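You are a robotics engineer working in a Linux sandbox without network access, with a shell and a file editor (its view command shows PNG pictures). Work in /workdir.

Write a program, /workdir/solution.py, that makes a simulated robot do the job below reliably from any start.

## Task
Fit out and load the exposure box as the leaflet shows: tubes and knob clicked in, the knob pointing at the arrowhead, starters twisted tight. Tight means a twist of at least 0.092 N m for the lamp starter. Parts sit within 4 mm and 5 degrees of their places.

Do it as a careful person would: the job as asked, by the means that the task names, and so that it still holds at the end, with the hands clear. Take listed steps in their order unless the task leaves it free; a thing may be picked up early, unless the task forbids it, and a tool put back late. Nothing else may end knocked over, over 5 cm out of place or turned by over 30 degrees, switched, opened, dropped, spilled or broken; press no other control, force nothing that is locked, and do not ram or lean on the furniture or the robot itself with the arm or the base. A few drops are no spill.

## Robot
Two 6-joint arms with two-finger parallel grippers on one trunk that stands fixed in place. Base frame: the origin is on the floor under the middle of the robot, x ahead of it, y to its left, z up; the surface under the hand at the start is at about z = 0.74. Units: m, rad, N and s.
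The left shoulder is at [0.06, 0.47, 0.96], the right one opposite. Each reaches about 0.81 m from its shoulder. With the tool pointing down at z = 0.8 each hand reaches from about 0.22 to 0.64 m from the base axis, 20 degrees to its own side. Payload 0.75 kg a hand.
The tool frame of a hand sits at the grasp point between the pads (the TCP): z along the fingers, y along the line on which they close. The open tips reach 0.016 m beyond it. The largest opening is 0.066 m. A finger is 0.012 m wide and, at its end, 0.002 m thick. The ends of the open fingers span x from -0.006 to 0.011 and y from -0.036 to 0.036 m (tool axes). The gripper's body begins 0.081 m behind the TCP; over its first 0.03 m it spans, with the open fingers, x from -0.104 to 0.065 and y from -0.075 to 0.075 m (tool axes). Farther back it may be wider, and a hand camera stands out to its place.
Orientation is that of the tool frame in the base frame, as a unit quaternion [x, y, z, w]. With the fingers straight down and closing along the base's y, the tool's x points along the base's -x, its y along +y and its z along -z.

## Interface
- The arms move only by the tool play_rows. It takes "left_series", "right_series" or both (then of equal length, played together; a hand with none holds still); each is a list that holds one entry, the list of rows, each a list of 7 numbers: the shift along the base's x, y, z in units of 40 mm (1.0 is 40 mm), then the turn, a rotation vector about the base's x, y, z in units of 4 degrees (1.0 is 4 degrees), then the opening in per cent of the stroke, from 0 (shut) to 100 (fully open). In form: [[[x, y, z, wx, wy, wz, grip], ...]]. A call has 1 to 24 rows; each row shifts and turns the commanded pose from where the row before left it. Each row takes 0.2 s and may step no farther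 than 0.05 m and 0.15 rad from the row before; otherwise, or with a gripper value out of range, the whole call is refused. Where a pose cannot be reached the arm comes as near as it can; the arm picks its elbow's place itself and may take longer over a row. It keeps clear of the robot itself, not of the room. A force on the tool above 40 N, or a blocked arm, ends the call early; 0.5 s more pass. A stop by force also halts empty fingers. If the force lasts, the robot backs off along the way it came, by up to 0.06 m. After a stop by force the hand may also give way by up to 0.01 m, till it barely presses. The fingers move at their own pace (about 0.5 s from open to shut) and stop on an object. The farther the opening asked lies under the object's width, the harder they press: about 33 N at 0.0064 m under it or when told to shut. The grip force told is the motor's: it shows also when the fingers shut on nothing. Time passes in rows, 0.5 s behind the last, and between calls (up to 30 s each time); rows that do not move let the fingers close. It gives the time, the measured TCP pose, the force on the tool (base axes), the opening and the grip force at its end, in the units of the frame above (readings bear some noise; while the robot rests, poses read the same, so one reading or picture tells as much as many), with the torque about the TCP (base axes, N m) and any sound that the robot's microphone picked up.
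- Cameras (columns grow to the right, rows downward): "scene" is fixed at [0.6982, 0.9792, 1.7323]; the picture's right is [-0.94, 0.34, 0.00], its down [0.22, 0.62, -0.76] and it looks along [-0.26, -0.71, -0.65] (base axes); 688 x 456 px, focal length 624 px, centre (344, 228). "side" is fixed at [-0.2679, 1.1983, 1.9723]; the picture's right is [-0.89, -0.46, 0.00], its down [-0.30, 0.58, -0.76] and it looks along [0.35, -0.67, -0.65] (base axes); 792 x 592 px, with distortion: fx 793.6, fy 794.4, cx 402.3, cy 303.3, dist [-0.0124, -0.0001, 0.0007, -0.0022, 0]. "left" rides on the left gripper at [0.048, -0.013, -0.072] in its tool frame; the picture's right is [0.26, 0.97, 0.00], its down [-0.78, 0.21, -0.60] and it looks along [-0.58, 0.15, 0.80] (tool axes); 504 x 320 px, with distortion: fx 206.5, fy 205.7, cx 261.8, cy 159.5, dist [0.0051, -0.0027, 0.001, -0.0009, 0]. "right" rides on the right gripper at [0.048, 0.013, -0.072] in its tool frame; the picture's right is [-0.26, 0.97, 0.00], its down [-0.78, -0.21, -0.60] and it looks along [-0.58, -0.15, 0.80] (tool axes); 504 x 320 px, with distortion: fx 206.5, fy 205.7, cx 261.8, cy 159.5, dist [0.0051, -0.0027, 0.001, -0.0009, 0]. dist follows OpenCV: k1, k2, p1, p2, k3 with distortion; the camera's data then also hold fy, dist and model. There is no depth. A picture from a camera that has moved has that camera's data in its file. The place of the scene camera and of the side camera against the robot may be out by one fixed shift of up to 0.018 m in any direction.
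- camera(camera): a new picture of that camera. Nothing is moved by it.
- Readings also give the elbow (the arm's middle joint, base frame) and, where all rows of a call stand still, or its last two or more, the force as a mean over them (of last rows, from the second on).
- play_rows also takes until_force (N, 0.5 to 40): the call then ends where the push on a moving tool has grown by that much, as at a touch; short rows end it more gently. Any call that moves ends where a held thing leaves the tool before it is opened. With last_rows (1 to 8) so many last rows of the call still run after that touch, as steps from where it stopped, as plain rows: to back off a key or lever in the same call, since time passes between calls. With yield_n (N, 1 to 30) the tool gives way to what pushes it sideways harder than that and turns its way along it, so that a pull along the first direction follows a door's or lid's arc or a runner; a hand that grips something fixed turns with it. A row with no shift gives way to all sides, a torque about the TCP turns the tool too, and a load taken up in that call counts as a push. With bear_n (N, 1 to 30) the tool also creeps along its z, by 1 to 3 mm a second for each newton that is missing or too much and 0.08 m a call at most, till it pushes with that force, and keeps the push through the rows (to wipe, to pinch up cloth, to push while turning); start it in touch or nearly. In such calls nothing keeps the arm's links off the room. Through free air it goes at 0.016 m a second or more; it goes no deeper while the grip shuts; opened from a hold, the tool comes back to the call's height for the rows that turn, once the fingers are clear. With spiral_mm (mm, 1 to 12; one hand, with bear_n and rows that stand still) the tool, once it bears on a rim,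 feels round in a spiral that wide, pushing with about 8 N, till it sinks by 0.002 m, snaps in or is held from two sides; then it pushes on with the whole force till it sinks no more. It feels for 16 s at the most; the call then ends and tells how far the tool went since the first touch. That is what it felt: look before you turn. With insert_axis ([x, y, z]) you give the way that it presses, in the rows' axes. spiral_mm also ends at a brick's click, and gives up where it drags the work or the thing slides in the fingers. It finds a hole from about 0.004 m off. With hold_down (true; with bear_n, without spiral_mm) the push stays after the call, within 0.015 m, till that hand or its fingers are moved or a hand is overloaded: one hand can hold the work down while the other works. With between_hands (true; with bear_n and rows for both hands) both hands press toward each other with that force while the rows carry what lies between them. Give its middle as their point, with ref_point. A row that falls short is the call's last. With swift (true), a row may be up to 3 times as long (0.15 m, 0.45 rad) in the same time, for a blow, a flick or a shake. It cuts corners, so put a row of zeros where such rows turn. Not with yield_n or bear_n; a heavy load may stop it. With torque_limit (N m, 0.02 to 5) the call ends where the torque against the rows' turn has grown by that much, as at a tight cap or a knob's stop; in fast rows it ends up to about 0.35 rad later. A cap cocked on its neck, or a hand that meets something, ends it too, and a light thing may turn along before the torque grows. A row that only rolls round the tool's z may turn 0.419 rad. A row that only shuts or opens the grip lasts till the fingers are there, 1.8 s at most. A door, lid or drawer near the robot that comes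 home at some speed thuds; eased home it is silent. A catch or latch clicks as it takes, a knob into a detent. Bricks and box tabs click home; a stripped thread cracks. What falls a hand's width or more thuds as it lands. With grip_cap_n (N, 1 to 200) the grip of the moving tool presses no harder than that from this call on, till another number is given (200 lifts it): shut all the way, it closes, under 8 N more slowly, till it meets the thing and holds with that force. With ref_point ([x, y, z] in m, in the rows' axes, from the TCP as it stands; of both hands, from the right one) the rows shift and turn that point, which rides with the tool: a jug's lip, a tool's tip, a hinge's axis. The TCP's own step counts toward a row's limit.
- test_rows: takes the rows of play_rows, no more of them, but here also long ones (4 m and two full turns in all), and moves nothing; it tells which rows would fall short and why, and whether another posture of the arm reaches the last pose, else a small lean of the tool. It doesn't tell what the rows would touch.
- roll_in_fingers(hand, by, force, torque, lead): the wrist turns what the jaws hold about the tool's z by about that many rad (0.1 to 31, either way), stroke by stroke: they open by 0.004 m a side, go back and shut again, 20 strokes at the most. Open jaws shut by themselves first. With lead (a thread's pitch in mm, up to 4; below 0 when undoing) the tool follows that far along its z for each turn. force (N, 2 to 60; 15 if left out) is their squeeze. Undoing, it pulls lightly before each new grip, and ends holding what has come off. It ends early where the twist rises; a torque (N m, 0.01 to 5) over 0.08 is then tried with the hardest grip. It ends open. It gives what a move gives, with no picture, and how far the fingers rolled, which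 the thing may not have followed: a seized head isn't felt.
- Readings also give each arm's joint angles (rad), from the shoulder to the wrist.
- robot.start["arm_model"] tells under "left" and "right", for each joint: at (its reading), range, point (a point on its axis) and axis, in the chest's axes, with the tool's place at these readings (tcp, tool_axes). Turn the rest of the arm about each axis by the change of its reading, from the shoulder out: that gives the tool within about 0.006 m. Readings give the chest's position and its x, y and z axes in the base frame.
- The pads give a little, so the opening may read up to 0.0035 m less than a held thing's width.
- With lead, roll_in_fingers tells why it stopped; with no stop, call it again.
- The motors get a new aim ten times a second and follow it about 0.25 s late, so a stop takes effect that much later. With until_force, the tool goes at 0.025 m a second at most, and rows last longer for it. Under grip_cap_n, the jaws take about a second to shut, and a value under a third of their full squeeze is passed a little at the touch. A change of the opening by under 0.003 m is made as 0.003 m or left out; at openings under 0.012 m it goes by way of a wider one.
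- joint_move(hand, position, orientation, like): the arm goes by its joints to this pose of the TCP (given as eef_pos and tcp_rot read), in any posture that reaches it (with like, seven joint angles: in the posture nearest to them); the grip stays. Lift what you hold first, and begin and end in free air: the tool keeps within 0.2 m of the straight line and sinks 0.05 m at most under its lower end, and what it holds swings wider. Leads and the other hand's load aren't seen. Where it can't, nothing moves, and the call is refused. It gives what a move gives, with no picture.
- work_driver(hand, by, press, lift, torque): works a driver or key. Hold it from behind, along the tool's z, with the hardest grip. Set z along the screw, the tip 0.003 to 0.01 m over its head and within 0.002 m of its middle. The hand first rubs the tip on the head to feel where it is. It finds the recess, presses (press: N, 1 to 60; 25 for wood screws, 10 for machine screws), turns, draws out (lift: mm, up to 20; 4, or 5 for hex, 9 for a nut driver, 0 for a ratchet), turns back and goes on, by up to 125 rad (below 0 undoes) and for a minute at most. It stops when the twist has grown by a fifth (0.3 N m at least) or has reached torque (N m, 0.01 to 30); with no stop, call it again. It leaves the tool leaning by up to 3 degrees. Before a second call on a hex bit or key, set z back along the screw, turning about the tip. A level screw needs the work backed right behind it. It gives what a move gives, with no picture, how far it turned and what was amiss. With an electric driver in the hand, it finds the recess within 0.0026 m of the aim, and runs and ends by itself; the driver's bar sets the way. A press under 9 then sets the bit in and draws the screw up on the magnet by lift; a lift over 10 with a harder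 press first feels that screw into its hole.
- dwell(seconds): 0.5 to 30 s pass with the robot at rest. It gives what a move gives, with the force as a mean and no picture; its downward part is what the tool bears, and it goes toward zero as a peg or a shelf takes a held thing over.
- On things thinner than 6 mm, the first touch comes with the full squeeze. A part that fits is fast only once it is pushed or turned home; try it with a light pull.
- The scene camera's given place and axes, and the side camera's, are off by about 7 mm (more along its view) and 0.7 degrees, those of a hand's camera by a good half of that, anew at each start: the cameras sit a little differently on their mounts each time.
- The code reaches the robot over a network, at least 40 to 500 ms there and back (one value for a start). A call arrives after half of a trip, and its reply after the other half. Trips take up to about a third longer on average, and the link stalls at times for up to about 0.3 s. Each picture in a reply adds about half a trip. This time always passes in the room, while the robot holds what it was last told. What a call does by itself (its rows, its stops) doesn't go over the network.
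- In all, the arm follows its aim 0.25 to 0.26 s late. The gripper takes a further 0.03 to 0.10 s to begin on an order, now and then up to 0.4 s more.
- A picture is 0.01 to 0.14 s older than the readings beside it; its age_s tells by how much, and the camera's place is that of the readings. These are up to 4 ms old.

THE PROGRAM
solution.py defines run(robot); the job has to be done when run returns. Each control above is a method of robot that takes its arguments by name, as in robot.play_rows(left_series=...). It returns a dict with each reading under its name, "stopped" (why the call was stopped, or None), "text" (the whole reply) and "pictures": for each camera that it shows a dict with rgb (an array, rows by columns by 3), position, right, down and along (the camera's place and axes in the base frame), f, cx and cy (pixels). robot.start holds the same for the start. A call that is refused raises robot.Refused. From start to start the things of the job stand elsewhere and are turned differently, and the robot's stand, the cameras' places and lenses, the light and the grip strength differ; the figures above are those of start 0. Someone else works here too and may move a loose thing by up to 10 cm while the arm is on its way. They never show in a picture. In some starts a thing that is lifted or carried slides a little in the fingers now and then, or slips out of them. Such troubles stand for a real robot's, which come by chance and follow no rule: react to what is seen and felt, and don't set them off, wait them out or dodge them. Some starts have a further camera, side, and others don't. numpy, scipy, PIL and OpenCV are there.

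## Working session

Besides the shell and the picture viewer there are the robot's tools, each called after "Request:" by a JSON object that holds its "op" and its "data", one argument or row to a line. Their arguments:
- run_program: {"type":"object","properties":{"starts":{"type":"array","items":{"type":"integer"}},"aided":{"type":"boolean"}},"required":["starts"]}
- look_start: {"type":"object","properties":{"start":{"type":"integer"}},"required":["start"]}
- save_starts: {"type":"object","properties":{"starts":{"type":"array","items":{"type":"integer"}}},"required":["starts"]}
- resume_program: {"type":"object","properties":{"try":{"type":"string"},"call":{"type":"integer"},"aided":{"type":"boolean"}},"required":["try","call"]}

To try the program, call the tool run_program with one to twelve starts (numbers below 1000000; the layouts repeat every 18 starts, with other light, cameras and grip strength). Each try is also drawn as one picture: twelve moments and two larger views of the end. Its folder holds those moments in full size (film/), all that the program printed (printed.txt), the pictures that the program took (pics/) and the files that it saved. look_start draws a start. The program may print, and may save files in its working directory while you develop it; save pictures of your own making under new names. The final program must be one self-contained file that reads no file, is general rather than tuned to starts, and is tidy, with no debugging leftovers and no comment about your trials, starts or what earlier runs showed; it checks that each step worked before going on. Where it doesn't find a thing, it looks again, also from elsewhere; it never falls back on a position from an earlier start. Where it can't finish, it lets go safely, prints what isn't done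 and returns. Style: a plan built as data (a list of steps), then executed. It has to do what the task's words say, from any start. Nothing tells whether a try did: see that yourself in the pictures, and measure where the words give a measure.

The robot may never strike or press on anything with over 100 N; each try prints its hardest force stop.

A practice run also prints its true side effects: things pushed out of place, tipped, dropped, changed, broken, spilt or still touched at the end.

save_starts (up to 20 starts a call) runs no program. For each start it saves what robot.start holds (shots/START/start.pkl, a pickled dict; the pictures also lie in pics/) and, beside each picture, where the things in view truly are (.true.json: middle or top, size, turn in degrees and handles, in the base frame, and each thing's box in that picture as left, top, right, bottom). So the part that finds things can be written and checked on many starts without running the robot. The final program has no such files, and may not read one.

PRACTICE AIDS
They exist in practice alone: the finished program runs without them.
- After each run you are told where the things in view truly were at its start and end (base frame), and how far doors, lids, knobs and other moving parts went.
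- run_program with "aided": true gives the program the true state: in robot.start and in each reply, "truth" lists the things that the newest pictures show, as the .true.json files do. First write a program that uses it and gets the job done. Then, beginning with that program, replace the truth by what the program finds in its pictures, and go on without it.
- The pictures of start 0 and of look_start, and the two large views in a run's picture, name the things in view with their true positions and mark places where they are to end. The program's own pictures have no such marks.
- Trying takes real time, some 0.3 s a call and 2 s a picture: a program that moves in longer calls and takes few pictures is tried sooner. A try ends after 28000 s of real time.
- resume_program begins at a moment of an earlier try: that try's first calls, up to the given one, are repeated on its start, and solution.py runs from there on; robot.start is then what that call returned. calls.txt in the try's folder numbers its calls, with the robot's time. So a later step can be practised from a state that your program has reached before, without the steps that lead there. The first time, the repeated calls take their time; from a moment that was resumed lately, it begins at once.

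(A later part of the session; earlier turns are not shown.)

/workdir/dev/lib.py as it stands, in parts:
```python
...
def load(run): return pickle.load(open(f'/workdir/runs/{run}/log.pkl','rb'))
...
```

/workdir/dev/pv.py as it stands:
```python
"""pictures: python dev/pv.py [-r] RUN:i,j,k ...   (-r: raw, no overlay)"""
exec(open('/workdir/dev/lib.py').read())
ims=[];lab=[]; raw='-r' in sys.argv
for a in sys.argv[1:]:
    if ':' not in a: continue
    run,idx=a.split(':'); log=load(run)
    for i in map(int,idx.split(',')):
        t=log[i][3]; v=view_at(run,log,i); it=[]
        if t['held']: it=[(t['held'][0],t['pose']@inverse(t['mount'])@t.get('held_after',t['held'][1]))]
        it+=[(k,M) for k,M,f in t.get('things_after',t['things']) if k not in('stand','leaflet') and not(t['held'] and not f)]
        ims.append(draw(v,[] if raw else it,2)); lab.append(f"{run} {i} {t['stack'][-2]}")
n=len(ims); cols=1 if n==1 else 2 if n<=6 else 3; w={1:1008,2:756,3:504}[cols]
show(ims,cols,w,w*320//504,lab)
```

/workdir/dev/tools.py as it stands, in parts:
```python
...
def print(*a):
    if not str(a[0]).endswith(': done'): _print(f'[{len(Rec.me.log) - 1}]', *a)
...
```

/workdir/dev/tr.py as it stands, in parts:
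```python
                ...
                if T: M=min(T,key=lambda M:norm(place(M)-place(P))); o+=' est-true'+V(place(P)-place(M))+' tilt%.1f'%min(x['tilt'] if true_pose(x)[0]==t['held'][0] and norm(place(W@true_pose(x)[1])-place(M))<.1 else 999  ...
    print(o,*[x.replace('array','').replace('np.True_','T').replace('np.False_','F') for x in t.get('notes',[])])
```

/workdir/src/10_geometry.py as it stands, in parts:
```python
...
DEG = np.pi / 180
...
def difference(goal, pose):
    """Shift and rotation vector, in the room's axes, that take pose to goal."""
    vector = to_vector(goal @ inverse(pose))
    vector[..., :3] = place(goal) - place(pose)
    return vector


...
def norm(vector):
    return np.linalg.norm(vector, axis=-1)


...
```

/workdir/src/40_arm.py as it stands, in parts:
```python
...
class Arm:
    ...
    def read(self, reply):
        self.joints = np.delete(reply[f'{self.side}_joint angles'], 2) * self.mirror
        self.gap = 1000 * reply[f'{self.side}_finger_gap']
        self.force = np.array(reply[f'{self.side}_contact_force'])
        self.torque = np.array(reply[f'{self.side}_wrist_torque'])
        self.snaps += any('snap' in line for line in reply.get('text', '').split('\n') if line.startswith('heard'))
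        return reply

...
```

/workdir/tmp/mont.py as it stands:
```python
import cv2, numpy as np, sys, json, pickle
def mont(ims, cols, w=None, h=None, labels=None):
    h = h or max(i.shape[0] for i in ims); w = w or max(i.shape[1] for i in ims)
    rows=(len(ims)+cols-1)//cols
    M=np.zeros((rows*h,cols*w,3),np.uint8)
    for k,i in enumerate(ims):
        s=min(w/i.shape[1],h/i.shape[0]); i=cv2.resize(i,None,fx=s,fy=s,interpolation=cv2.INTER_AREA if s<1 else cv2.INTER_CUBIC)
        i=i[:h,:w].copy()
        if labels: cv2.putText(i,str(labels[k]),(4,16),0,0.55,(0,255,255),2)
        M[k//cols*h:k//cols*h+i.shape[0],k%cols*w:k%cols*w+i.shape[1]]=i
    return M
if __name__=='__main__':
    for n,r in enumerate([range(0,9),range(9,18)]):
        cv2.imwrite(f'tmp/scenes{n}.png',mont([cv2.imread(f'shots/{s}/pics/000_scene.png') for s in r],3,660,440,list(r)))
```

Request:
{"op": "run_program", "data": {
  "starts": [18,20,24,29,30,34],
  "aided": true
}}

```text
start 18: the program ran to its end; ended at 1003 s after 599 calls; force stops 0; side effects: none; picture: runs/018_start18/film.png
truly, at the start (base frame, m): framed glass middle [0.557, 0.316, 0.749], turned -170.0 degrees; pink coated screen middle [0.288, 0.374, 0.754], turned 105.0 degrees; pressure pad middle [0.236, -0.295, 0.765], turned -94.0 degrees; red ring weight middle [0.486, -0.538, 0.75], turned -110.0 degrees; red ring weight middle [0.26, -0.443, 0.75], turned -105.0 degrees; lamp tube middle [0.445, -0.353, 0.753], turned -111.0 degrees; lamp starter middle [0.312, -0.279, 0.75], turned 87.0 degrees; lamp tube middle [0.478, -0.366, 0.753], turned -111.0 degrees; lamp starter middle [0.353, -0.256, 0.758], turned -60.0 degrees; lamp tube middle [0.61, -0.427, 0.748], turned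 88.0 degrees; lamp starter middle [0.374, -0.394, 0.75], turned -162.0 degrees; timer knob middle [0.355, -0.517, 0.748], turned 97.0 degrees; exposure box middle [0.385, -0.049, 0.767], turned -90.0 degrees; tube rest middle [0.479, -0.366, 0.746], turned -111.0 degrees; exposure leaflet middle [0.631, -0.058, 0.873], turned -92.0 degrees
truly, at the end (base frame, m): framed glass middle [0.557, 0.316, 0.749], turned -170.0 degrees; pink coated screen middle [0.288, 0.374, 0.754], turned 105.0 degrees; pressure pad middle [0.236, -0.295, 0.765], turned -94.0 degrees; red ring weight middle [0.486, -0.538, 0.75], turned -110.0 degrees; red ring weight middle [0.26, -0.443, 0.75], turned -105.0 degrees; lamp tube middle [0.427, 0.0, 0.762], turned -90.0 degrees; lamp starter middle [0.395, -0.142, 0.78], turned -162.0 degrees; lamp tube middle [0.385, 0.0, 0.762], turned -90.0 degrees; lamp starter middle [0.44, -0.142, 0.78], turned -150.0 degrees; lamp tube middle [0.343, 0.0, 0.762], turned 90.0 degrees; lamp starter middle [0.35, -0.142, 0.78], turned -111.0 degrees; timer knob middle [0.327, -0.183, 0.783], turned -90.0 degrees; tube rest middle [0.477, -0.372, 0.746], turned -108.0 degrees
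[412] knob, attempt 1: the knob did not go into its place
[595] Stopped: no glass was found. Not done: glass, screen, pad, weight 1, weight 2.
time 1003.3 cpu 51 calls 600

start 20: the program ran to its end; ended at 471 s after 215 calls; force stops 1, the hardest at 40 N; side effects: none; picture: runs/018_start20/film.png
truly, at the start (base frame, m): framed glass middle [0.612, 0.403, 0.749], turned 145.0 degrees; pink coated screen middle [0.369, 0.373, 0.754], turned -78.0 degrees; pressure pad middle [0.335, -0.187, 0.765], turned -88.0 degrees; red ring weight middle [0.337, -0.34, 0.75], turned -173.0 degrees; red ring weight middle [0.38, -0.44, 0.75], turned -30.0 degrees; lamp tube middle [0.552, -0.251, 0.753], turned -68.0 degrees; lamp starter middle [0.464, -0.145, 0.75], turned 67.0 degrees; lamp tube middle [0.586, -0.237, 0.753], turned -68.0 degrees; lamp starter middle [0.421, -0.289, 0.75], turned 151.0 degrees; lamp tube middle [0.619, -0.223, 0.753], turned -68.0 degrees; lamp starter middle [0.489, -0.242, 0.758], turned -97.0 degrees; timer knob middle [0.509, -0.367, 0.748], turned -20.0 degrees; exposure box middle [0.485, 0.051, 0.767], turned -90.0 degrees; tube rest middle [0.586, -0.237, 0.746], turned -68.0 degrees
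truly, at the end (base frame, m): framed glass middle [0.612, 0.403, 0.749], turned 145.0 degrees; pink coated screen middle [0.369, 0.373, 0.754], turned -78.0 degrees; pressure pad middle [0.335, -0.187, 0.765], turned -88.0 degrees; red ring weight middle [0.337, -0.34, 0.75], turned -173.0 degrees; red ring weight middle [0.38, -0.44, 0.75], turned -30.0 degrees; lamp tube middle [0.573, -0.24, 0.753], turned -70.0 degrees; lamp starter middle [0.464, -0.145, 0.75], turned 67.0 degrees; lamp tube middle [0.485, 0.1, 0.762], turned 90.0 degrees; lamp starter middle [0.421, -0.289, 0.75], turned 151.0 degrees; lamp tube middle [0.527, 0.1, 0.762], turned -90.0 degrees; lamp starter middle [0.489, -0.242, 0.758], turned -97.0 degrees; timer knob middle [0.509, -0.367, 0.748], turned -20.0 degrees
[79] tube 1, attempt 1: the fingers did not shut on the tube
[148] tube 2, attempt 1: the fingers did not shut on the tube
[158] tube 2, attempt 2: the fingers did not shut on the tube
[202] tube 3, attempt 1: no grasp takes a tube to its place
[204] tube 3, attempt 2: no grasp takes a tube to its place
[206] tube 3, attempt 3: no grasp takes a tube to its place
[208] tube 3, attempt 4: no grasp takes a tube to its place
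[210] tube 3, attempt 5: no grasp takes a tube to its place
[212] Stopped: gave up on tube 3. Not done: tube 3, starter 1, starter 2, starter 3, knob, glass, screen, pad, weight 1, weight 2.
time 470.8 cpu 56 calls 216

start 24: the program ran to its end; ended at 1036 s after 641 calls; force stops 0; side effects: none; picture: runs/018_start24/film.png
truly, at the start (base frame, m): framed glass middle [0.701, 0.44, 0.749], turned 157.0 degrees; pink coated screen middle [0.417, 0.521, 0.754], turned 114.0 degrees; pressure pad middle [0.343, -0.192, 0.765], turned 106.0 degrees; red ring weight middle [0.539, -0.321, 0.75], turned -105.0 degrees; red ring weight middle [0.337, 0.077, 0.75], turned -70.0 degrees; lamp tube middle [0.554, -0.2, 0.753], turned -86.0 degrees; lamp starter middle [0.442, -0.133, 0.75], turned 56.0 degrees; lamp tube middle [0.59, -0.197, 0.753], turned -86.0 degrees; lamp starter middle [0.596, -0.1, 0.75], turned -173.0 degrees; lamp tube middle [0.689, -0.226, 0.748], turned 93.0 degrees; lamp starter middle [0.494, -0.23, 0.75], turned 98.0 degrees; timer knob middle [0.44, -0.292, 0.748], turned 98.0 degrees; exposure box middle [0.485, 0.101, 0.767], turned -90.0 degrees; tube rest middle [0.591, -0.197, 0.746], turned -86.0 degrees
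truly, at the end (base frame, m): framed glass middle [0.484, 0.15, 0.795], turned -90.0 degrees; pink coated screen middle [0.485, 0.149, 0.805], turned -91.0 degrees; pressure pad middle [0.485, 0.15, 0.818], turned 89.0 degrees; red ring weight middle [0.484, 0.109, 0.824], turned -55.0 degrees; red ring weight middle [0.486, 0.192, 0.824], turned -85.0 degrees; lamp tube middle [0.527, 0.15, 0.762], turned -90.0 degrees; lamp starter middle [0.494, 0.008, 0.78], turned -110.0 degrees; lamp tube middle [0.485, 0.15, 0.762], turned -90.0 degrees; lamp starter middle [0.539, 0.008, 0.78], turned 113.0 degrees; lamp tube middle [0.443, 0.151, 0.762], turned 90.0 degrees; lamp starter middle [0.449, 0.008, 0.78], turned 131.0 degrees; timer knob middle [0.426, -0.032, 0.783], turned -90.0 degrees
time 1036.0 cpu 53 calls 642

start 29: the program ran to its end; ended at 1229 s after 832 calls; force stops 1, the hardest at 40 N; side effects: none; picture: runs/018_start29/film.png
truly, at the start (base frame, m): framed glass middle [0.66, 0.432, 0.749], turned 13.0 degrees; pink coated screen middle [0.417, 0.383, 0.754], turned -75.0 degrees; pressure pad middle [0.353, -0.217, 0.765], turned -2.0 degrees; red ring weight middle [0.326, -0.421, 0.75], turned 73.0 degrees; red ring weight middle [0.461, -0.309, 0.75], turned -157.0 degrees; lamp tube middle [0.55, -0.211, 0.753], turned -100.0 degrees; lamp starter middle [0.424, -0.123, 0.75], turned 28.0 degrees; lamp tube middle [0.585, -0.217, 0.753], turned -100.0 degrees; lamp starter middle [0.545, -0.106, 0.75], turned -171.0 degrees; lamp tube middle [0.621, -0.223, 0.753], turned -100.0 degrees; lamp starter middle [0.449, -0.194, 0.758], turned -88.0 degrees; timer knob middle [0.344, -0.319, 0.748],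 turned 178.0 degrees; exposure box middle [0.485, 0.101, 0.767], turned -90.0 degrees; tube rest middle [0.586, -0.217, 0.746], turned -100.0 degrees
truly, at the end (base frame, m): framed glass middle [0.696, 0.444, 0.749], turned 11.0 degrees; pink coated screen middle [0.417, 0.383, 0.754], turned -75.0 degrees; pressure pad middle [0.366, -0.237, 0.765], turned 1.0 degrees; red ring weight middle [0.326, -0.421, 0.75], turned 73.0 degrees; red ring weight middle [0.461, -0.309, 0.75], turned -157.0 degrees; lamp tube middle [0.528, 0.15, 0.762], turned 90.0 degrees; lamp starter middle [0.45, 0.008, 0.78], turned -178.0 degrees; lamp tube middle [0.486, 0.15, 0.762], turned -90.0 degrees; lamp starter middle [0.54, 0.008, 0.78], turned 77.0 degrees; lamp tube middle [0.444, 0.15, 0.762], turned -90.0 degrees; lamp starter middle [0.495, 0.008, 0.78], turned 130.0 degrees; timer knob middle [0.427, -0.033, 0.783], turned -85.0 degrees
[98] tube 1, attempt 1: the fingers did not shut on the tube
[334] starter 2, attempt 1: the starter has slid too far in the fingers
[509] glass, attempt 1: the glass did not go into its place
[613] glass, attempt 2: the glass did not go into its place
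[630] glass, attempt 3: the fingers did not shut on the glass
[717] glass, attempt 4: the glass did not go into its place
[821] glass, attempt 5: the glass did not go into its place
[829] Stopped: gave up on glass. Not done: glass, screen, pad, weight 1, weight 2.
time 1228.6 cpu 57 calls 833

start 30: the program ran to its end; ended at 936 s after 546 calls; force stops 0; side effects: none; picture: runs/018_start30/film.png
truly, at the start (base frame, m): framed glass middle [0.61, 0.496, 0.749], turned -46.0 degrees; pink coated screen middle [0.363, 0.429, 0.754], turned 68.0 degrees; pressure pad middle [0.307, -0.213, 0.765], turned -88.0 degrees; red ring weight middle [0.359, -0.345, 0.75], turned 100.0 degrees; red ring weight middle [0.543, -0.314, 0.75], turned -105.0 degrees; lamp tube middle [0.47, -0.159, 0.753], turned -93.0 degrees; lamp starter middle [0.364, -0.094, 0.758], turned -99.0 degrees; lamp tube middle [0.506, -0.161, 0.753], turned -93.0 degrees; lamp starter middle [0.275, -0.099, 0.75], turned -10.0 degrees; lamp tube middle [0.542, -0.163, 0.753], turned -93.0 degrees; lamp starter middle [0.479, -0.286, 0.75], turned -84.0 degrees; timer knob middle [0.4, -0.264, 0.748], turned 1.0 degrees; tube rest middle [0.507, -0.161, 0.746], turned -93.0 degrees; exposure box middle [0.435, 0.101, 0.767], turned -90.0 degrees; exposure leaflet middle [0.703, 0.119, 0.873], turned -97.0 degrees
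truly, at the end (base frame, m): framed glass middle [0.436, 0.149, 0.795], turned -90.0 degrees; pink coated screen middle [0.438, 0.147, 0.805], turned 90.0 degrees; pressure pad middle [0.439, 0.147, 0.818], turned -90.0 degrees; red ring weight middle [0.439, 0.105, 0.824], turned 158.0 degrees; red ring weight middle [0.44, 0.188, 0.824], turned -38.0 degrees; lamp tube middle [0.477, 0.15, 0.762], turned -90.0 degrees; lamp starter middle [0.49, 0.008, 0.78], turned 111.0 degrees; lamp tube middle [0.435, 0.15, 0.762], turned -90.0 degrees; lamp starter middle [0.445, 0.008, 0.78], turned -147.0 degrees; lamp tube middle [0.393, 0.15, 0.762], turned -90.0 degrees; lamp starter middle [0.4, 0.008, 0.78], turned 170.0 degrees; timer knob middle [0.377, -0.033, 0.783], turned -90.0 degrees
time 936.1 cpu 46 calls 547

start 34: the program ran to its end; ended at 1113 s after 576 calls; force stops 0; side effects: none; picture: runs/018_start34/film.png
truly, at the start (base frame, m): framed glass middle [0.503, 0.417, 0.749], turned -89.0 degrees; pink coated screen middle [0.285, 0.464, 0.754], turned -71.0 degrees; pressure pad middle [0.23, -0.065, 0.765], turned -91.0 degrees; red ring weight middle [0.245, -0.376, 0.75], turned -172.0 degrees; red ring weight middle [0.36, -0.401, 0.75], turned 65.0 degrees; lamp tube middle [0.448, -0.2, 0.753], turned -90.0 degrees; lamp starter middle [0.359, -0.111, 0.75], turned -34.0 degrees; lamp tube middle [0.484, -0.2, 0.753], turned -90.0 degrees; lamp starter middle [0.326, -0.188, 0.75], turned -25.0 degrees; lamp tube middle [0.656, -0.164, 0.748], turned 89.0 degrees; lamp starter middle [0.288, -0.246, 0.75], turned 10.0 degrees; timer knob middle [0.32, -0.335, 0.748], turned -42.0 degrees; exposure box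 middle [0.385, 0.101, 0.767], turned -90.0 degrees; tube rest middle [0.485, -0.2, 0.746], turned -90.0 degrees
truly, at the end (base frame, m): framed glass middle [0.385, 0.15, 0.795], turned -90.0 degrees; pink coated screen middle [0.384, 0.148, 0.805], turned -90.0 degrees; pressure pad middle [0.382, 0.15, 0.818], turned 91.0 degrees; red ring weight middle [0.382, 0.109, 0.824], turned 8.0 degrees; red ring weight middle [0.382, 0.193, 0.824], turned -15.0 degrees; lamp tube middle [0.427, 0.15, 0.762], turned 90.0 degrees; lamp starter middle [0.44, 0.008, 0.78], turned 158.0 degrees; lamp tube middle [0.385, 0.15, 0.762], turned 90.0 degrees; lamp starter middle [0.395, 0.008, 0.78], turned -157.0 degrees; lamp tube middle [0.343, 0.15, 0.762], turned -90.0 degrees; lamp starter middle [0.35, 0.008, 0.78], turned 89.0 degrees; timer knob middle [0.327, -0.033, 0.783], turned -89.0 degrees; tube rest middle [0.483, -0.201, 0.746], turned -90.0 degrees
[95] tube 1, attempt 1: the fingers met something at the tube
[285] starter 2, attempt 1: the starter has slid too far in the fingers
[352] starter 3, attempt 1: the starter has slid too far in the fingers
[370] starter 3, attempt 2: the starter has slid too far in the fingers
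[387] starter 3, attempt 3: the starter has slid too far in the fingers
time 1112.4 cpu 55 calls 577
```

```bash
cd /workdir
for s in 18 20 29; do python dev/tr.py 018_start$s | sed 's/array//g; s/np.True_/T/g; s/np.False_/F/g; s/  */ /g' | cut -c1-900; done
```

```text
1 t=4 cpu=0 survey: [98] leg ('right', 0, 16, 0, ([ 431., -345., 14.]), ([409., 6., 22.]), True) 
99 t=212 cpu=21 tube 1: [119] misfit 2.3 0.7 [119] leg ('right', 0, 16, 0, ([ 465., -357., 14.]), ([367., 5., 22.]), True) 
120 t=242 cpu=22 tube 2: [139] misfit 1.8 0.2 [139] leg ('right', 0, 16, 0, ([ 598., -417., 10.]), ([325., 5., 22.]), True) 
140 t=269 cpu=23 tube 3: [159] misfit 1.7 0.1 [159] leg ('right', 0, 21, 0, ([ 339., -251., 18.]), ([ 425., -136., 40.]), True) 
160 t=296 cpu=23 starter 1: [210] misfit 1.5 0.9 [210] leg ('right', 20, 21, 0, ([ 298., -276., 9.]), ([ 420., -265., 10.]), False) 
211 t=361 cpu=27 starter 2: [225] leg ('right', 8, 21, 45, ([ 421., -264., 10.]), ([ 400., -295., 18.]), False) [242] leg ('right', 0, 21, 0, ([ 401., -294., 18.]), ([ 380., -136., 40.]), True) [244] leg ('right', 0, 21, 0, ([ 403., -303., 17.]), ([ 380., -136., 40.]), True) [278] misfit 1.7 0.8 [278] leg ('right', 20, 21, 15, ([ 363., -388., 10.]), ([ 430., -280., 10.]), False) 
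279 t=465 cpu=36 starter 3: [291] leg ('right', 8, 21, 45, ([ 432., -277., 16.]), ([ 430., -280., 18.]), False) [306] leg ('right', 0, 21, 0, ([ 433., -278., 18.]), ([ 335., -137., 40.]), True) [308] leg ('right', 0, 21, 0, ([ 436., -287., 17.]), ([ 335., -137., 40.]), True) [336] misfit 1.4 0.9 [336] leg ('right', 7, 30, 0, ([ 345., -512., -0.]), ([ 312., -179., 35.]), True) 
337 t=557 cpu=41 knob: [412] SETBACK the knob did not go into its place [421] leg ('right', 7, 30, 0, ([ 347., -513., -0.]), ([ 312., -179., 35.]), True) [476] misfit 0.4 0.7 [476] leg ('left', 14, 10, 3, ([541., 312., 0.]), ([367., 5., 46.]), True) 
477 t=712 cpu=44 glass: 

1 t=4 cpu=0 survey: [74] leg ('right', 0, 16, 10, ([ 616., -213., 12.]), ([270., 5., 9.]), False) 
75 t=184 cpu=25 tube 1: [79] SETBACK the fingers did not shut on the tube [79] STOP stopped in row 1 (right hand): the held [81] leg ('right', 0, 16, 10, ([ 623., -211., 10.]), ([270., 5., 9.]), False) [84] leg ('right', 0, 16, 10, ([ 630., -214., 9.]), ([270., 5., 9.]), False) [97] leg ('left', 0, 16, 0, ([271., 7., 9.]), ([523., 108., 22.]), True) [117] misfit 3.3 0.9 [117] leg ('right', 0, 16, 1, ([ 584., -227., 12.]), ([270., 5., 9.]), False) 
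118 t=266 cpu=30 tube 2: [120] leg None [120] leg ('right', 0, 16, 10, ([ 601., -218., 10.]), ([270., 5., 9.]), False) [123] leg ('right', 0, 16, 0, ([ 593., -212., 10.]), ([270., 5., 9.]), False) [126] leg ('right', 0, 16, 10, ([ 600., -218., 11.]), ([270., 5., 9.]), False) [129] leg ('right', 0, 16, 0, ([ 592., -210., 11.]), ([270., 5., 9.]), False) [132] leg ('right', 0, 16, 10, ([ 600., -218., 10.]), ([270., 5., 9.]), False) [135] leg ('right', 0, 16, 0, ([ 593., -214., 12.]), ([270., 5., 9.]), False) [148] SETBACK the fingers did not shut on the tube [150] leg ('right', 0, 16, 10, ([ 600., -217., 11.]), ([270., 5., 9.]), False) [158] SETBACK the fingers did not shut on the tube [158] STOP stopped in row 1 (right hand): the force [160] leg None [160] leg None [160] leg ('right', 2, 16, 15, ([ 604., -223., 11.]), ([300., 5., 9.]), False) [163] leg ('right', 0, 16, 10, ([ 613., -217., 
203 t=444 cpu=49 tube 3: [204] leg None [204] leg None [204] SETBACK no grasp takes a tube to its place [206] leg None [206] leg None [206] SETBACK no grasp takes a tube to its place [208] leg None [208] leg None [208] SETBACK no grasp takes a tube to its place [210] leg None [210] leg None [210] SETBACK no grasp takes a tube to its place 

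1 t=3 cpu=0 survey: [86] leg ('right', 0, 16, 10, ([ 552., -209., 13.]), ([280., 5., 9.]), False) 
87 t=193 cpu=24 tube 1: [98] SETBACK the fingers did not shut on the tube [100] leg ('right', 0, 16, 10, ([ 552., -209., 12.]), ([280., 5., 9.]), False) [116] leg ('left', 0, 16, 0, ([280., 7., 9.]), ([528., 152., 22.]), True) [137] misfit 3.2 1.3 [137] leg ('right', 0, 16, 10, ([ 587., -215., 13.]), ([280., 5., 9.]), False) 
138 t=280 cpu=28 tube 2: [152] leg ('left', 0, 16, 0, ([281., 4., 9.]), ([486., 152., 22.]), True) [173] misfit 1.4 0.4 [173] leg ('right', 1, 16, 15, ([ 623., -220., 13.]), ([280., 5., 9.]), False) 
174 t=340 cpu=30 tube 3: [187] leg ('left', 0, 16, 0, ([281., 5., 9.]), ([444., 152., 22.]), True) [206] misfit 1.8 0.6 [206] leg ('right', 22, 21, 12, ([ 546., -104., 10.]), ([ 350., -130., 10.]), False) 
207 t=399 cpu=33 starter 1: [222] leg ('right', 8, 21, 45, ([ 351., -130., 10.]), ([360., 5., 18.]), False) [238] leg ('left', 3, 21, 24, ([362., 6., 18.]), ([542., 10., 40.]), True) [288] misfit 1.0 1.3 [288] leg ('right', 13, 21, 0, ([ 425., -122., 10.]), ([ 350., -160., 11.]), False) 
289 t=539 cpu=39 starter 2: [302] leg ('right', 8, 21, 45, ([ 351., -160., 11.]), ([280., 5., 18.]), False) [317] leg ('left', 1, 21, 12, ([281., 7., 18.]), ([497., 10., 40.]), True) [334] SETBACK the starter has slid too far in the fingers [342] leg ('right', 3, 21, 23, ([ 452., -194., 16.]), ([497., 10., 40.]), True) [375] misfit 1.0 0.7 [375] leg ('left', 1, 21, 12, ([282., 8., 17.]), ([452., 10., 40.]), True) 
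376 t=680 cpu=43 starter 3: [407] misfit 1.0 1.4 [407] leg ('right', 7, 30, 0, ([ 346., -317., -0.]), ([429., -31., 35.]), True) 
408 t=731 cpu=45 knob: [430] misfit 0.6 5.1 [430] leg ('left', 8, 10, 12, ([661., 434., -0.]), ([486., 152., 46.]), True) 
431 t=765 cpu=45 glass: [509] SETBACK the glass did not go into its place [517] leg ('left', 8, 10, 12, ([668., 434., 6.]), ([486., 152., 46.]), True) [519] leg ('left', 8, 10, 12, ([659., 432., 5.]), ([486., 152., 46.]), True) [521] leg ('left', 8, 10, 11, ([667., 435., 1.]), ([486., 152., 46.]), True) [613] SETBACK the glass did not go into its place [621] leg ('left', 8, 10, 12, ([674., 434., 8.]), ([486., 152., 46.]), True) [623] leg ('left', 8, 10, 12, ([661., 431., 9.]), ([486., 152., 46.]), True) [625] leg ('left', 22, 10, 12, ([658., 429., 11.]), ([486., 152., 46.]), True) [630] SETBACK the fingers did not shut on the glass [632] leg ('left', 16, 10, 11, ([657., 431., 12.]), ([486., 152., 46.]), True) [638] leg ('left', 8, 10, 12, ([672., 436., -0.]), ([486., 152., 46.]), True) [717] SETBACK the glass did not go into its place [725] leg ('left', 8, 10, 12, ([676., 435., 6.]), ([4
```

```bash
cd /workdir; python dev/tr.py 018_start20 74 82 | cut -c1-200; python dev/tr.py 018_start20 135 159 | cut -c1-200; python dev/tr.py 018_start29 87 106 | cut -c1-200; python dev/pv.py 018_start20:76,120,123,137,152 018_start29:89
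```

```text
74 l survey>travel (315.3,479.2,312.5) err(0.4,1.9,-2.1) leg ('right', 0, 16, 10, ([ 616., -213.,   12.]), ([270.,   5.,   9.]), False)
75 r fetch>travel (618.8,-215.1,76.1) err(3.5,1.5,3.0)
76 r fetch
77 r close_on>glide (622.2,-214.3,46.5) err(0.1,-0.2,1.5) F(-18,-9,3) g27.9
78 r close_on>glide (623.2,-213.7,21.2) err(1.1,0.4,0.2) F(-19,-9,3) g27.9
79 r fetch>close_on>grip (626.3,-211.6,25.9) F(2,1,2) g0.0 STOP stopped in row 1 (right hand): the held thing left the tool; SETBACK the fingers did not shut on the tube
80 r recover>grip (626.3,-211.6,25.9) F(4,2,1) g30.0
81 r recover>glide (634.8,-207.4,87.6) err(8.5,4.2,21.7) F(-3,-1,-6) g30.0 leg ('right', 0, 16, 10, ([ 623., -211.,   10.]), ([270.,   5.,   9.]), False)
135 r fetch leg ('right', 0, 16, 0, ([ 593., -214.,   12.]), ([270.,   5.,   9.]), False)
137 r fetch>travel (588.8,-218.4,49.7) err(-4.8,-1.8,-23.2)
138 r fetch
139 r close_on>glide (594.0,-224.2,16.5) err(-6.8,-4.1,-29.6) F(-24,-10,2) g27.6
140 r settle>glide (593.4,-225.1,17.3) err(-7.4,-5.0,-28.8) F(-24,-11,2) g27.6
141 r settle>glide (591.1,-225.5,16.2) err(-9.7,-5.5,-29.9) F(-4,-2,-2) g27.6
142 r settle>glide (593.9,-224.1,27.7) err(-6.9,-4.0,-18.4) F(-21,-10,1) g27.6
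143 r settle>glide (593.9,-224.5,32.1) err(-6.9,-4.4,-13.9) F(-23,-11,1) g27.6
144 r settle>glide (592.4,-224.3,31.6) err(-8.4,-4.2,-14.5) F(-20,-10,-1) g27.6
145 r settle>glide (594.4,-223.5,38.3) err(-6.4,-3.5,-7.7) F(-22,-11,1) g27.6
146 r settle>glide (599.4,-219.8,42.7) err(-1.4,0.3,-3.4) F(10,4,-2) g27.6
147 r close_on>glide (599.5,-220.8,23.5) err(-1.3,-0.8,1.5) F(-21,-10,2) g27.6
148 r fetch>close_on>grip (601.6,-219.8,25.6) F(0,0,4) g0.0 SETBACK the fingers did not shut on the tube
149 r recover>grip (602.2,-219.1,25.6) F(-1,0,2) g30.0
150 r recover>glide (601.2,-219.1,67.3) err(-1.0,-0.0,1.6) F(5,2,-6) g30.0 leg ('right', 0, 16, 10, ([ 600., -217.,   11.]), ([270.,   5.,   9.]), False)
152 r fetch>travel (595.7,-213.3,71.9) err(-1.2,1.8,0.0)
153 r fetch
154 r close_on>glide (601.6,-222.4,39.1) err(0.1,-1.7,-6.6) F(-18,-8,1) g27.0
155 r settle>glide (602.2,-222.1,41.4) err(0.8,-1.4,-4.4) F(-18,-8,1) g27.0
156 r settle>glide (602.0,-219.9,45.3) err(0.5,0.7,-0.5) F(-18,-9,1) g27.0
157 r close_on>glide (602.1,-218.9,21.9) err(0.7,1.8,0.2) F(-16,-7,3) g27.0
158 r fetch>close_on>grip (604.1,-218.7,26.1) F(-16,-8,1) g0.0 STOP stopped in row 1 (right hand): the force on the tool passed  SETBACK the fingers did not shut on the tube
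159 r recover>grip (605.5,-218.0,25.9) F(8,4,1) g30.0
88 r fetch>travel (549.7,-209.0,59.8) err(-0.6,-3.5,-14.3)
89 r fetch
90 r close_on>glide (549.1,-205.4,34.9) err(-1.4,0.2,-12.4) F(-14,-8,2) g28.0
91 r settle>glide (550.4,-203.1,39.5) err(-0.1,2.5,-7.7) F(-13,-9,2) g28.0
92 r settle>glide (554.2,-203.6,43.4) err(3.7,2.0,-3.9) F(-15,-8,1) g28.0
93 r settle>glide (552.7,-204.1,45.8) err(2.2,1.6,-1.5) F(-3,-2,-7) g28.0
94 r settle>nudge (553.1,-204.8,46.4) err(2.3,0.8,0.9) F(-3,-2,-0) g28.0
95 r settle>nudge (551.2,-203.8,46.0) err(0.4,1.8,0.0) F(4,3,-2) g28.0
96 r settle>nudge (551.3,-206.5,46.1) err(0.6,-0.8,0.1) F(-3,-2,-1) g28.0
97 r close_on>glide (548.8,-205.9,19.8) err(-1.8,-0.2,-3.5) F(1,1,4) g28.0
98 r fetch>close_on>grip (549.0,-204.9,19.8) F(0,-0,7) g21.3 SETBACK the fingers did not shut on the tube
99 r recover>grip (549.0,-204.9,19.8) F(1,1,6) g31.0
100 r recover>glide (547.0,-205.1,58.8) err(-2.0,-0.3,-1.0) F(1,0,-6) g31.2 leg ('right', 0, 16, 10, ([ 552., -209.,   12.]), ([280.,   5.,   9.]), False)
102 r fetch>travel (549.0,-214.9,72.1) err(-0.5,-3.4,-1.2)
103 r fetch
104 r close_on>glide (552.5,-210.1,45.6) err(0.3,2.5,-1.5) F(-10,-5,2) g28.3
105 r settle>nudge (553.1,-212.8,45.8) err(0.7,-0.2,0.1) F(3,2,-2) g28.3
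106 r close_on>glide (553.0,-211.0,25.4) err(0.8,1.6,2.4) F(-12,-7,6) g28.3Traceback (most recent call last):
  File "/workdir/dev/pv.py", line 8, in <module>
    t=log[i][3]; v=view_at(run,log,i); it=[]
                   ~~~~~~~^^^^^^^^^^^
  File "<string>", line 85, in view_at
  File "<string>", line 17, in picture
KeyError: 'right'
```

```bash
cd /workdir; cat > tmp/t26.py <<'E'
exec(open('/workdir/dev/lib.py').read())
np.set_printoptions(precision=0)
run=sys.argv[1]; log=load(run)
for i in range(int(sys.argv[2]),int(sys.argv[3])+1):
    n,kw,r,t=log[i]
    if n!='play_rows': continue
    ex=[l for l in r['text'].split('\n') if l and not l.startswith(('left_','right_','time_s','chest'))]
    s=[k for k in kw if 'series' in k][0]
    print(i,s[0],len(kw[s][0]),t['stack'][-3:],*(('q',1000*t['joints'],'q-path',1000*(t['joints']-t['path'][-1]) if 'path' in t else '','aim-q',1000*(t['aim']-t['joints'])) if 'joints' in t else ''),ex)
E
python tmp/t26.py 018_start20 127 147 | cut -c1-420; python tmp/t26.py 018_start29 85 92 | cut -c1-420
```

```text
127 r 24 ['travel', 'drive', 'command'] ["right joints allow a turn about the tool's z of: [4.189, -1.92]"]
128 r 5 ['travel', 'drive', 'command'] q [  450.   864.  1061.   -49.  1038. -1525.] q-path [   1.  -25.   92.   -1. -104.   -0.] aim-q [  1. -31. -98.  -1.  97.  -3.] ["right joints allow a turn about the tool's z of: [4.538, -1.396]"]
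130 r 24 ['travel', 'drive', 'command'] ["right joints allow a turn about the tool's z of: [1.745, -4.189]"]
131 r 5 ['travel', 'drive', 'command'] q [ 449. 1051.  686.  -33. 1422. 1620.] q-path [  -2.  -39.  125.   -3. -101.    9.] aim-q [   1.   24. -150.    7.  105.   -6.] ["right joints allow a turn about the tool's z of: [1.396, -4.538]"]
133 r 24 ['travel', 'drive', 'command'] ["right joints allow a turn about the tool's z of: [4.189, -1.92]"]
134 r 5 ['travel', 'drive', 'command'] q [  447.   866.  1096.   -52.  1002. -1529.] q-path [  -2.  -23.  126.   -3. -139.   -5.] aim-q [   2.  -33. -132.    0.  132.    2.] ["right joints allow a turn about the tool's z of: [4.538, -1.396]"]
136 r 24 ['travel', 'drive', 'command'] ["right joints allow a turn about the tool's z of: [1.92, -4.189]"]
137 r 6 ['travel', 'drive', 'command'] q [ 447. 1047.  721.  -35. 1396. 1614.] q-path [   2.  -29.  135.   -3. -117.    4.] aim-q [  -5.   14. -161.    7.  122.   -1.] ["right joints allow a turn about the tool's z of: [1.396, -4.538]"]
139 r 3 ['glide', 'drive', 'command'] q [ 435. 1145.  637.  -35. 1401. 1595.] q-path [  -1.  -13.  126.   -1. -105.   -3.] aim-q [  -2.   -2. -152.    1.  109.   -0.] ["right joints allow a turn about the tool's z of: [1.396, -4.538]"]
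140 r 4 ['glide', 'drive', 'command'] q [ 435. 1161.  602.  -38. 1435. 1600.] q-path [ -1.   3.  91.  -4. -71.   2.] aim-q [   0.  -18. -117.    4.   75.   -0.] ["right joints allow a turn about the tool's z of: [1.396, -4.538]"]
141 r 4 ['glide', 'drive', 'command'] q [ 435. 1157.  614.  -35. 1435. 1600.] q-path [ -1.  -1. 103.  -1. -71.   2.] aim-q [   0.  -14. -129.    5.   75.   -5.] ["right joints allow a turn about the tool's z of: [1.396, -4.538]"]
142 r 4 ['glide', 'drive', 'command'] q [ 435. 1147.  595.  -35. 1454. 1597.] q-path [ -1. -11.  84.  -1. -52.  -1.] aim-q [   0.   -4. -110.    1.   56.   -2.] ["right joints allow a turn about the tool's z of: [1.396, -4.538]"]
143 r 3 ['glide', 'drive', 'command'] q [ 435. 1150.  574.  -37. 1478. 1597.] q-path [ -1.  -8.  63.  -3. -28.  -1.] aim-q [  0.  -7. -89.   3.  32.   0.] ["right joints allow a turn about the tool's z of: [1.396, -4.538]"]
144 r 3 ['glide', 'drive', 'command'] q [ 435. 1152.  572.  -33. 1485. 1597.] q-path [ -1.  -6.  61.   1. -21.  -1.] aim-q [  0.  -9. -87.   3.  25.   0.] ["right joints allow a turn about the tool's z of: [1.396, -4.538]"]
145 r 3 ['glide', 'drive', 'command'] q [ 436. 1157.  539.  -37. 1510. 1597.] q-path [ 0. -1. 28. -3.  4. -1.] aim-q [ -1. -14. -54.   0.   0.   0.] ["right joints allow a turn about the tool's z of: [1.396, -4.538]"]
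146 r 2 ['glide', 'drive', 'command'] q [ 436. 1157.  524.  -31. 1497. 1597.] q-path [ 0. -1. 13.  3. -9. -1.] aim-q [ -0. -36. -39.   1.   4.   0.] ["right joints allow a turn about the tool's z of: [1.396, -4.538]"]
147 r 4 ['glide', 'drive', 'command'] q [ 436. 1189.  524.  -35. 1468. 1597.] q-path [ 0. -6.  7. -1.  5. -1.] aim-q [  0.  -9. -32.  -2. -10.   0.] ["right joints allow a turn about the tool's z of: [1.396, -4.538]"]
85 r 16 ['travel', 'drive', 'command'] q [ 311.  899.  616.  265. 1541. 1592.] q-path [ -6. -29.  77.  22. -52. -19.] aim-q [   3.   15. -104.   -8.   46.   21.] ["right joints allow a turn about the tool's z of: [1.396, -4.538]"]
87 r 24 ['travel', 'drive', 'command'] ["right joints allow a turn about the tool's z of: [3.665, -2.269]"]
88 r 2 ['travel', 'drive', 'command'] q [ 555.  784. 1264. -218.  937. -771.] q-path [   3.  -10.   80.  -37. -109.   54.] aim-q [ -0. -43. -85.  30. 102. -57.] ["right joints allow a turn about the tool's z of: [3.84, -2.269]"]
90 r 3 ['glide', 'drive', 'command'] q [ 555.  836. 1253. -201.  902. -782.] q-path [  3.  -3.  57. -15. -88.  31.] aim-q [ -6. -10. -81.  16.  92. -34.] ["right joints allow a turn about the tool's z of: [3.84, -2.269]"]
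91 r 3 ['glide', 'drive', 'command'] q [ 553.  836. 1234. -183.  922. -812.] q-path [  1.  -3.  38.   3. -68.   1.] aim-q [ -4. -10. -62.  -2.  72.  -4.] ["right joints allow a turn about the tool's z of: [3.84, -2.269]"]
92 r 2 ['glide', 'drive', 'command'] q [ 552.  841. 1210. -192.  944. -812.] q-path [  0.   2.  14.  -6. -46.   1.] aim-q [ -3. -15. -38.  -1.  50.  -4.] ["right joints allow a turn about the tool's z of: [3.84, -2.269]"]
```

```bash
cd /workdir; cat > tmp/t27.py <<'E'
exec(open('/workdir/dev/lib.py').read())
np.set_printoptions(precision=0)
import collections
texts=collections.Counter(); rows=[]
for run in sys.argv[1:]:
    log=load(run); prev={}
    for i,(n,kw,r,t) in enumerate(log):
        if n!='play_rows': continue
        for l in r['text'].split('\n'):
            if l and not l.startswith(('left_','right_','time_s','chest','left joints','right joints')): texts[''.join(c for c in l if not c.isdigit())[:150]]+=1
        if 'goal' in t and 'travel' in t['stack']:
            split='joints' not in log[i-1][3] and log[i-1][0]=='play_rows'
            d=difference(t['pose'],t['goal']); P=t['path']
            rows.append((run[-2:],i,split,norm(d[:3]),d[2],norm(d[3:])/DEG,P[:,2].min(),P[:,4].min(),P[:,4].max(),np.abs(P[:,5]).max(),np.abs(np.diff(P,axis=0)).max(0) if len(P)>1 else 0,r['time_s']-log[i-1-split][2].get('time_s',0)-.2*len(P)))
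for k,v in texts.most_common(): print(v,k)
for s in(0,1):
    e=np.array([r[3] for r in rows if r[2]==s]); print('split',s,len(e),np.percentile(e,[50,75,90,97,100]))
np.set_printoptions(precision=2)
for r in rows:
    if r[3]>12: print(r[0],r[1],int(r[2]),'err %.0f dz %.0f ang %.1f j3min %.2f j5 %.2f..%.2f j6 %.2f'%r[3:10],r[10],'extra t %.1f'%r[11])
E
python tmp/t27.py 018_start{18,20,24,29,30,34} | cut -c1-220 | head -80
```

```text
98 stops so far: , the hardest at  N
22 heard: snap
2 left hand out of reach, approached as far as the arm can: row  (row : the arm is stretched; short by . m and . rad)
1 stopped in row  (right hand): the held thing left the tool; the commanded pose is now the measured one
1 stopped in row  (right hand): the force on the tool passed its limit at  N (the readings are from after the stop); the commanded pose is now the measu
1 left hand out of reach, approached as far as the arm can: row  (row : the arm would meet the robot's body; short by . m and . rad)
1 stopped in row  (left hand): the force on the tool passed its limit at  N (the readings are from after the stop); the commanded pose is now the measur
1 right hand out of reach, approached as far as the arm can: row  (row : the arm would meet the robot's body; short by . m and . rad)
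split 0 514 [ 4.  5.  7. 15. 35.]
split 1 99 [ 4.  6.  9. 15. 24.]
18 43 0 err 12 dz 12 ang 1.7 j3min 0.89 j5 1.41..1.53 j6 0.26 [0.07 0.08 0.08 0.02 0.01 0.02] extra t 0.8
18 571 1 err 16 dz -15 ang 1.7 j3min 0.62 j5 1.05..1.32 j6 2.28 [0.   0.01 0.01 0.02 0.01 0.12] extra t 925.4
20 131 1 err 14 dz -14 ang 1.1 j3min 0.56 j5 1.04..1.52 j6 1.61 [0.   0.01 0.02 0.   0.02 0.12] extra t 302.3
20 134 1 err 22 dz -21 ang 2.1 j3min 0.69 j5 1.14..1.42 j6 1.58 [0.   0.01 0.01 0.   0.01 0.12] extra t 311.7
20 137 1 err 24 dz -23 ang 0.6 j3min 0.59 j5 1.01..1.51 j6 1.61 [0.   0.01 0.02 0.   0.02 0.12] extra t 321.2
20 215 0 err 22 dz -22 ang 4.7 j3min 0.44 j5 1.50..1.96 j6 0.89 [0.05 0.08 0.11 0.   0.03 0.07] extra t 1.0
24 26 0 err 14 dz -13 ang 0.3 j3min 0.72 j5 0.77..1.02 j6 1.06 [0.01 0.03 0.05 0.07 0.05 0.13] extra t 54.8
24 30 0 err 17 dz -16 ang 0.3 j3min 0.58 j5 1.41..1.80 j6 0.33 [0.07 0.02 0.05 0.01 0.06 0.07] extra t 61.2
24 32 0 err 21 dz -21 ang 1.5 j3min 0.75 j5 1.67..1.72 j6 0.15 [0.01 0.09 0.16 0.01 0.01 0.01] extra t 64.0
24 64 0 err 12 dz -11 ang 1.2 j3min 0.74 j5 1.67..1.74 j6 0.24 [0.01 0.09 0.17 0.01 0.02 0.  ] extra t 126.0
29 26 0 err 18 dz -17 ang 0.7 j3min 0.47 j5 0.77..1.45 j6 1.14 [0.01 0.01 0.06 0.02 0.15 0.04] extra t 55.6
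29 28 0 err 23 dz -22 ang 1.6 j3min 0.63 j5 1.34..1.46 j6 0.92 [0.02 0.03 0.02 0.   0.01 0.1 ] extra t 58.3
29 30 0 err 29 dz -28 ang 0.8 j3min 0.67 j5 1.37..1.77 j6 0.28 [0.07 0.02 0.05 0.01 0.06 0.07] extra t 62.3
29 32 0 err 35 dz -34 ang 2.3 j3min 0.87 j5 1.67..1.69 j6 0.20 [0.01 0.08 0.13 0.   0.   0.01] extra t 65.1
29 34 0 err 16 dz -16 ang 2.2 j3min 1.41 j5 1.27..1.61 j6 1.55 [0.02 0.02 0.02 0.02 0.03 0.13] extra t 67.3
29 36 0 err 17 dz -17 ang 0.7 j3min 1.74 j5 1.20..1.50 j6 1.47 [0.01 0.02 0.03 0.02 0.02 0.13] extra t 71.4
29 64 0 err 20 dz -19 ang 1.9 j3min 0.72 j5 1.71..1.77 j6 0.19 [0.   0.09 0.16 0.01 0.02 0.  ] extra t 127.5
29 88 1 err 15 dz -14 ang 3.0 j3min 0.63 j5 1.05..1.53 j6 1.55 [0.01 0.   0.03 0.02 0.02 0.11] extra t 189.4
29 376 0 err 15 dz -13 ang 1.5 j3min 0.60 j5 1.26..1.50 j6 1.04 [0.06 0.1  0.09 0.03 0.02 0.07] extra t 676.0
29 823 0 err 17 dz -4 ang 1.9 j3min 0.86 j5 1.02..1.28 j6 1.10 [0.04 0.05 0.01 0.02 0.05 0.09] extra t 0.9
29 832 0 err 13 dz 13 ang 1.2 j3min 0.28 j5 1.47..1.50 j6 0.13 [0.01 0.13 0.14 0.   0.   0.01] extra t 0.8
30 64 0 err 14 dz -14 ang 1.6 j3min 0.71 j5 1.71..1.80 j6 0.17 [0.   0.1  0.17 0.01 0.02 0.  ] extra t 134.5
30 228 0 err 21 dz -20 ang 1.5 j3min 0.74 j5 0.94..1.18 j6 1.16 [0.02 0.1  0.18 0.05 0.04 0.02] extra t 423.8
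34 28 0 err 15 dz -14 ang 1.5 j3min 0.62 j5 1.43..1.53 j6 0.66 [0.03 0.02 0.02 0.   0.01 0.09] extra t 66.1
34 30 0 err 15 dz -15 ang 0.4 j3min 0.65 j5 1.38..1.74 j6 0.39 [0.07 0.02 0.04 0.01 0.05 0.07] extra t 70.7
34 32 0 err 19 dz -18 ang 1.6 j3min 0.79 j5 1.64..1.67 j6 0.07 [0.   0.09 0.15 0.01 0.01 0.  ] extra t 74.2
```

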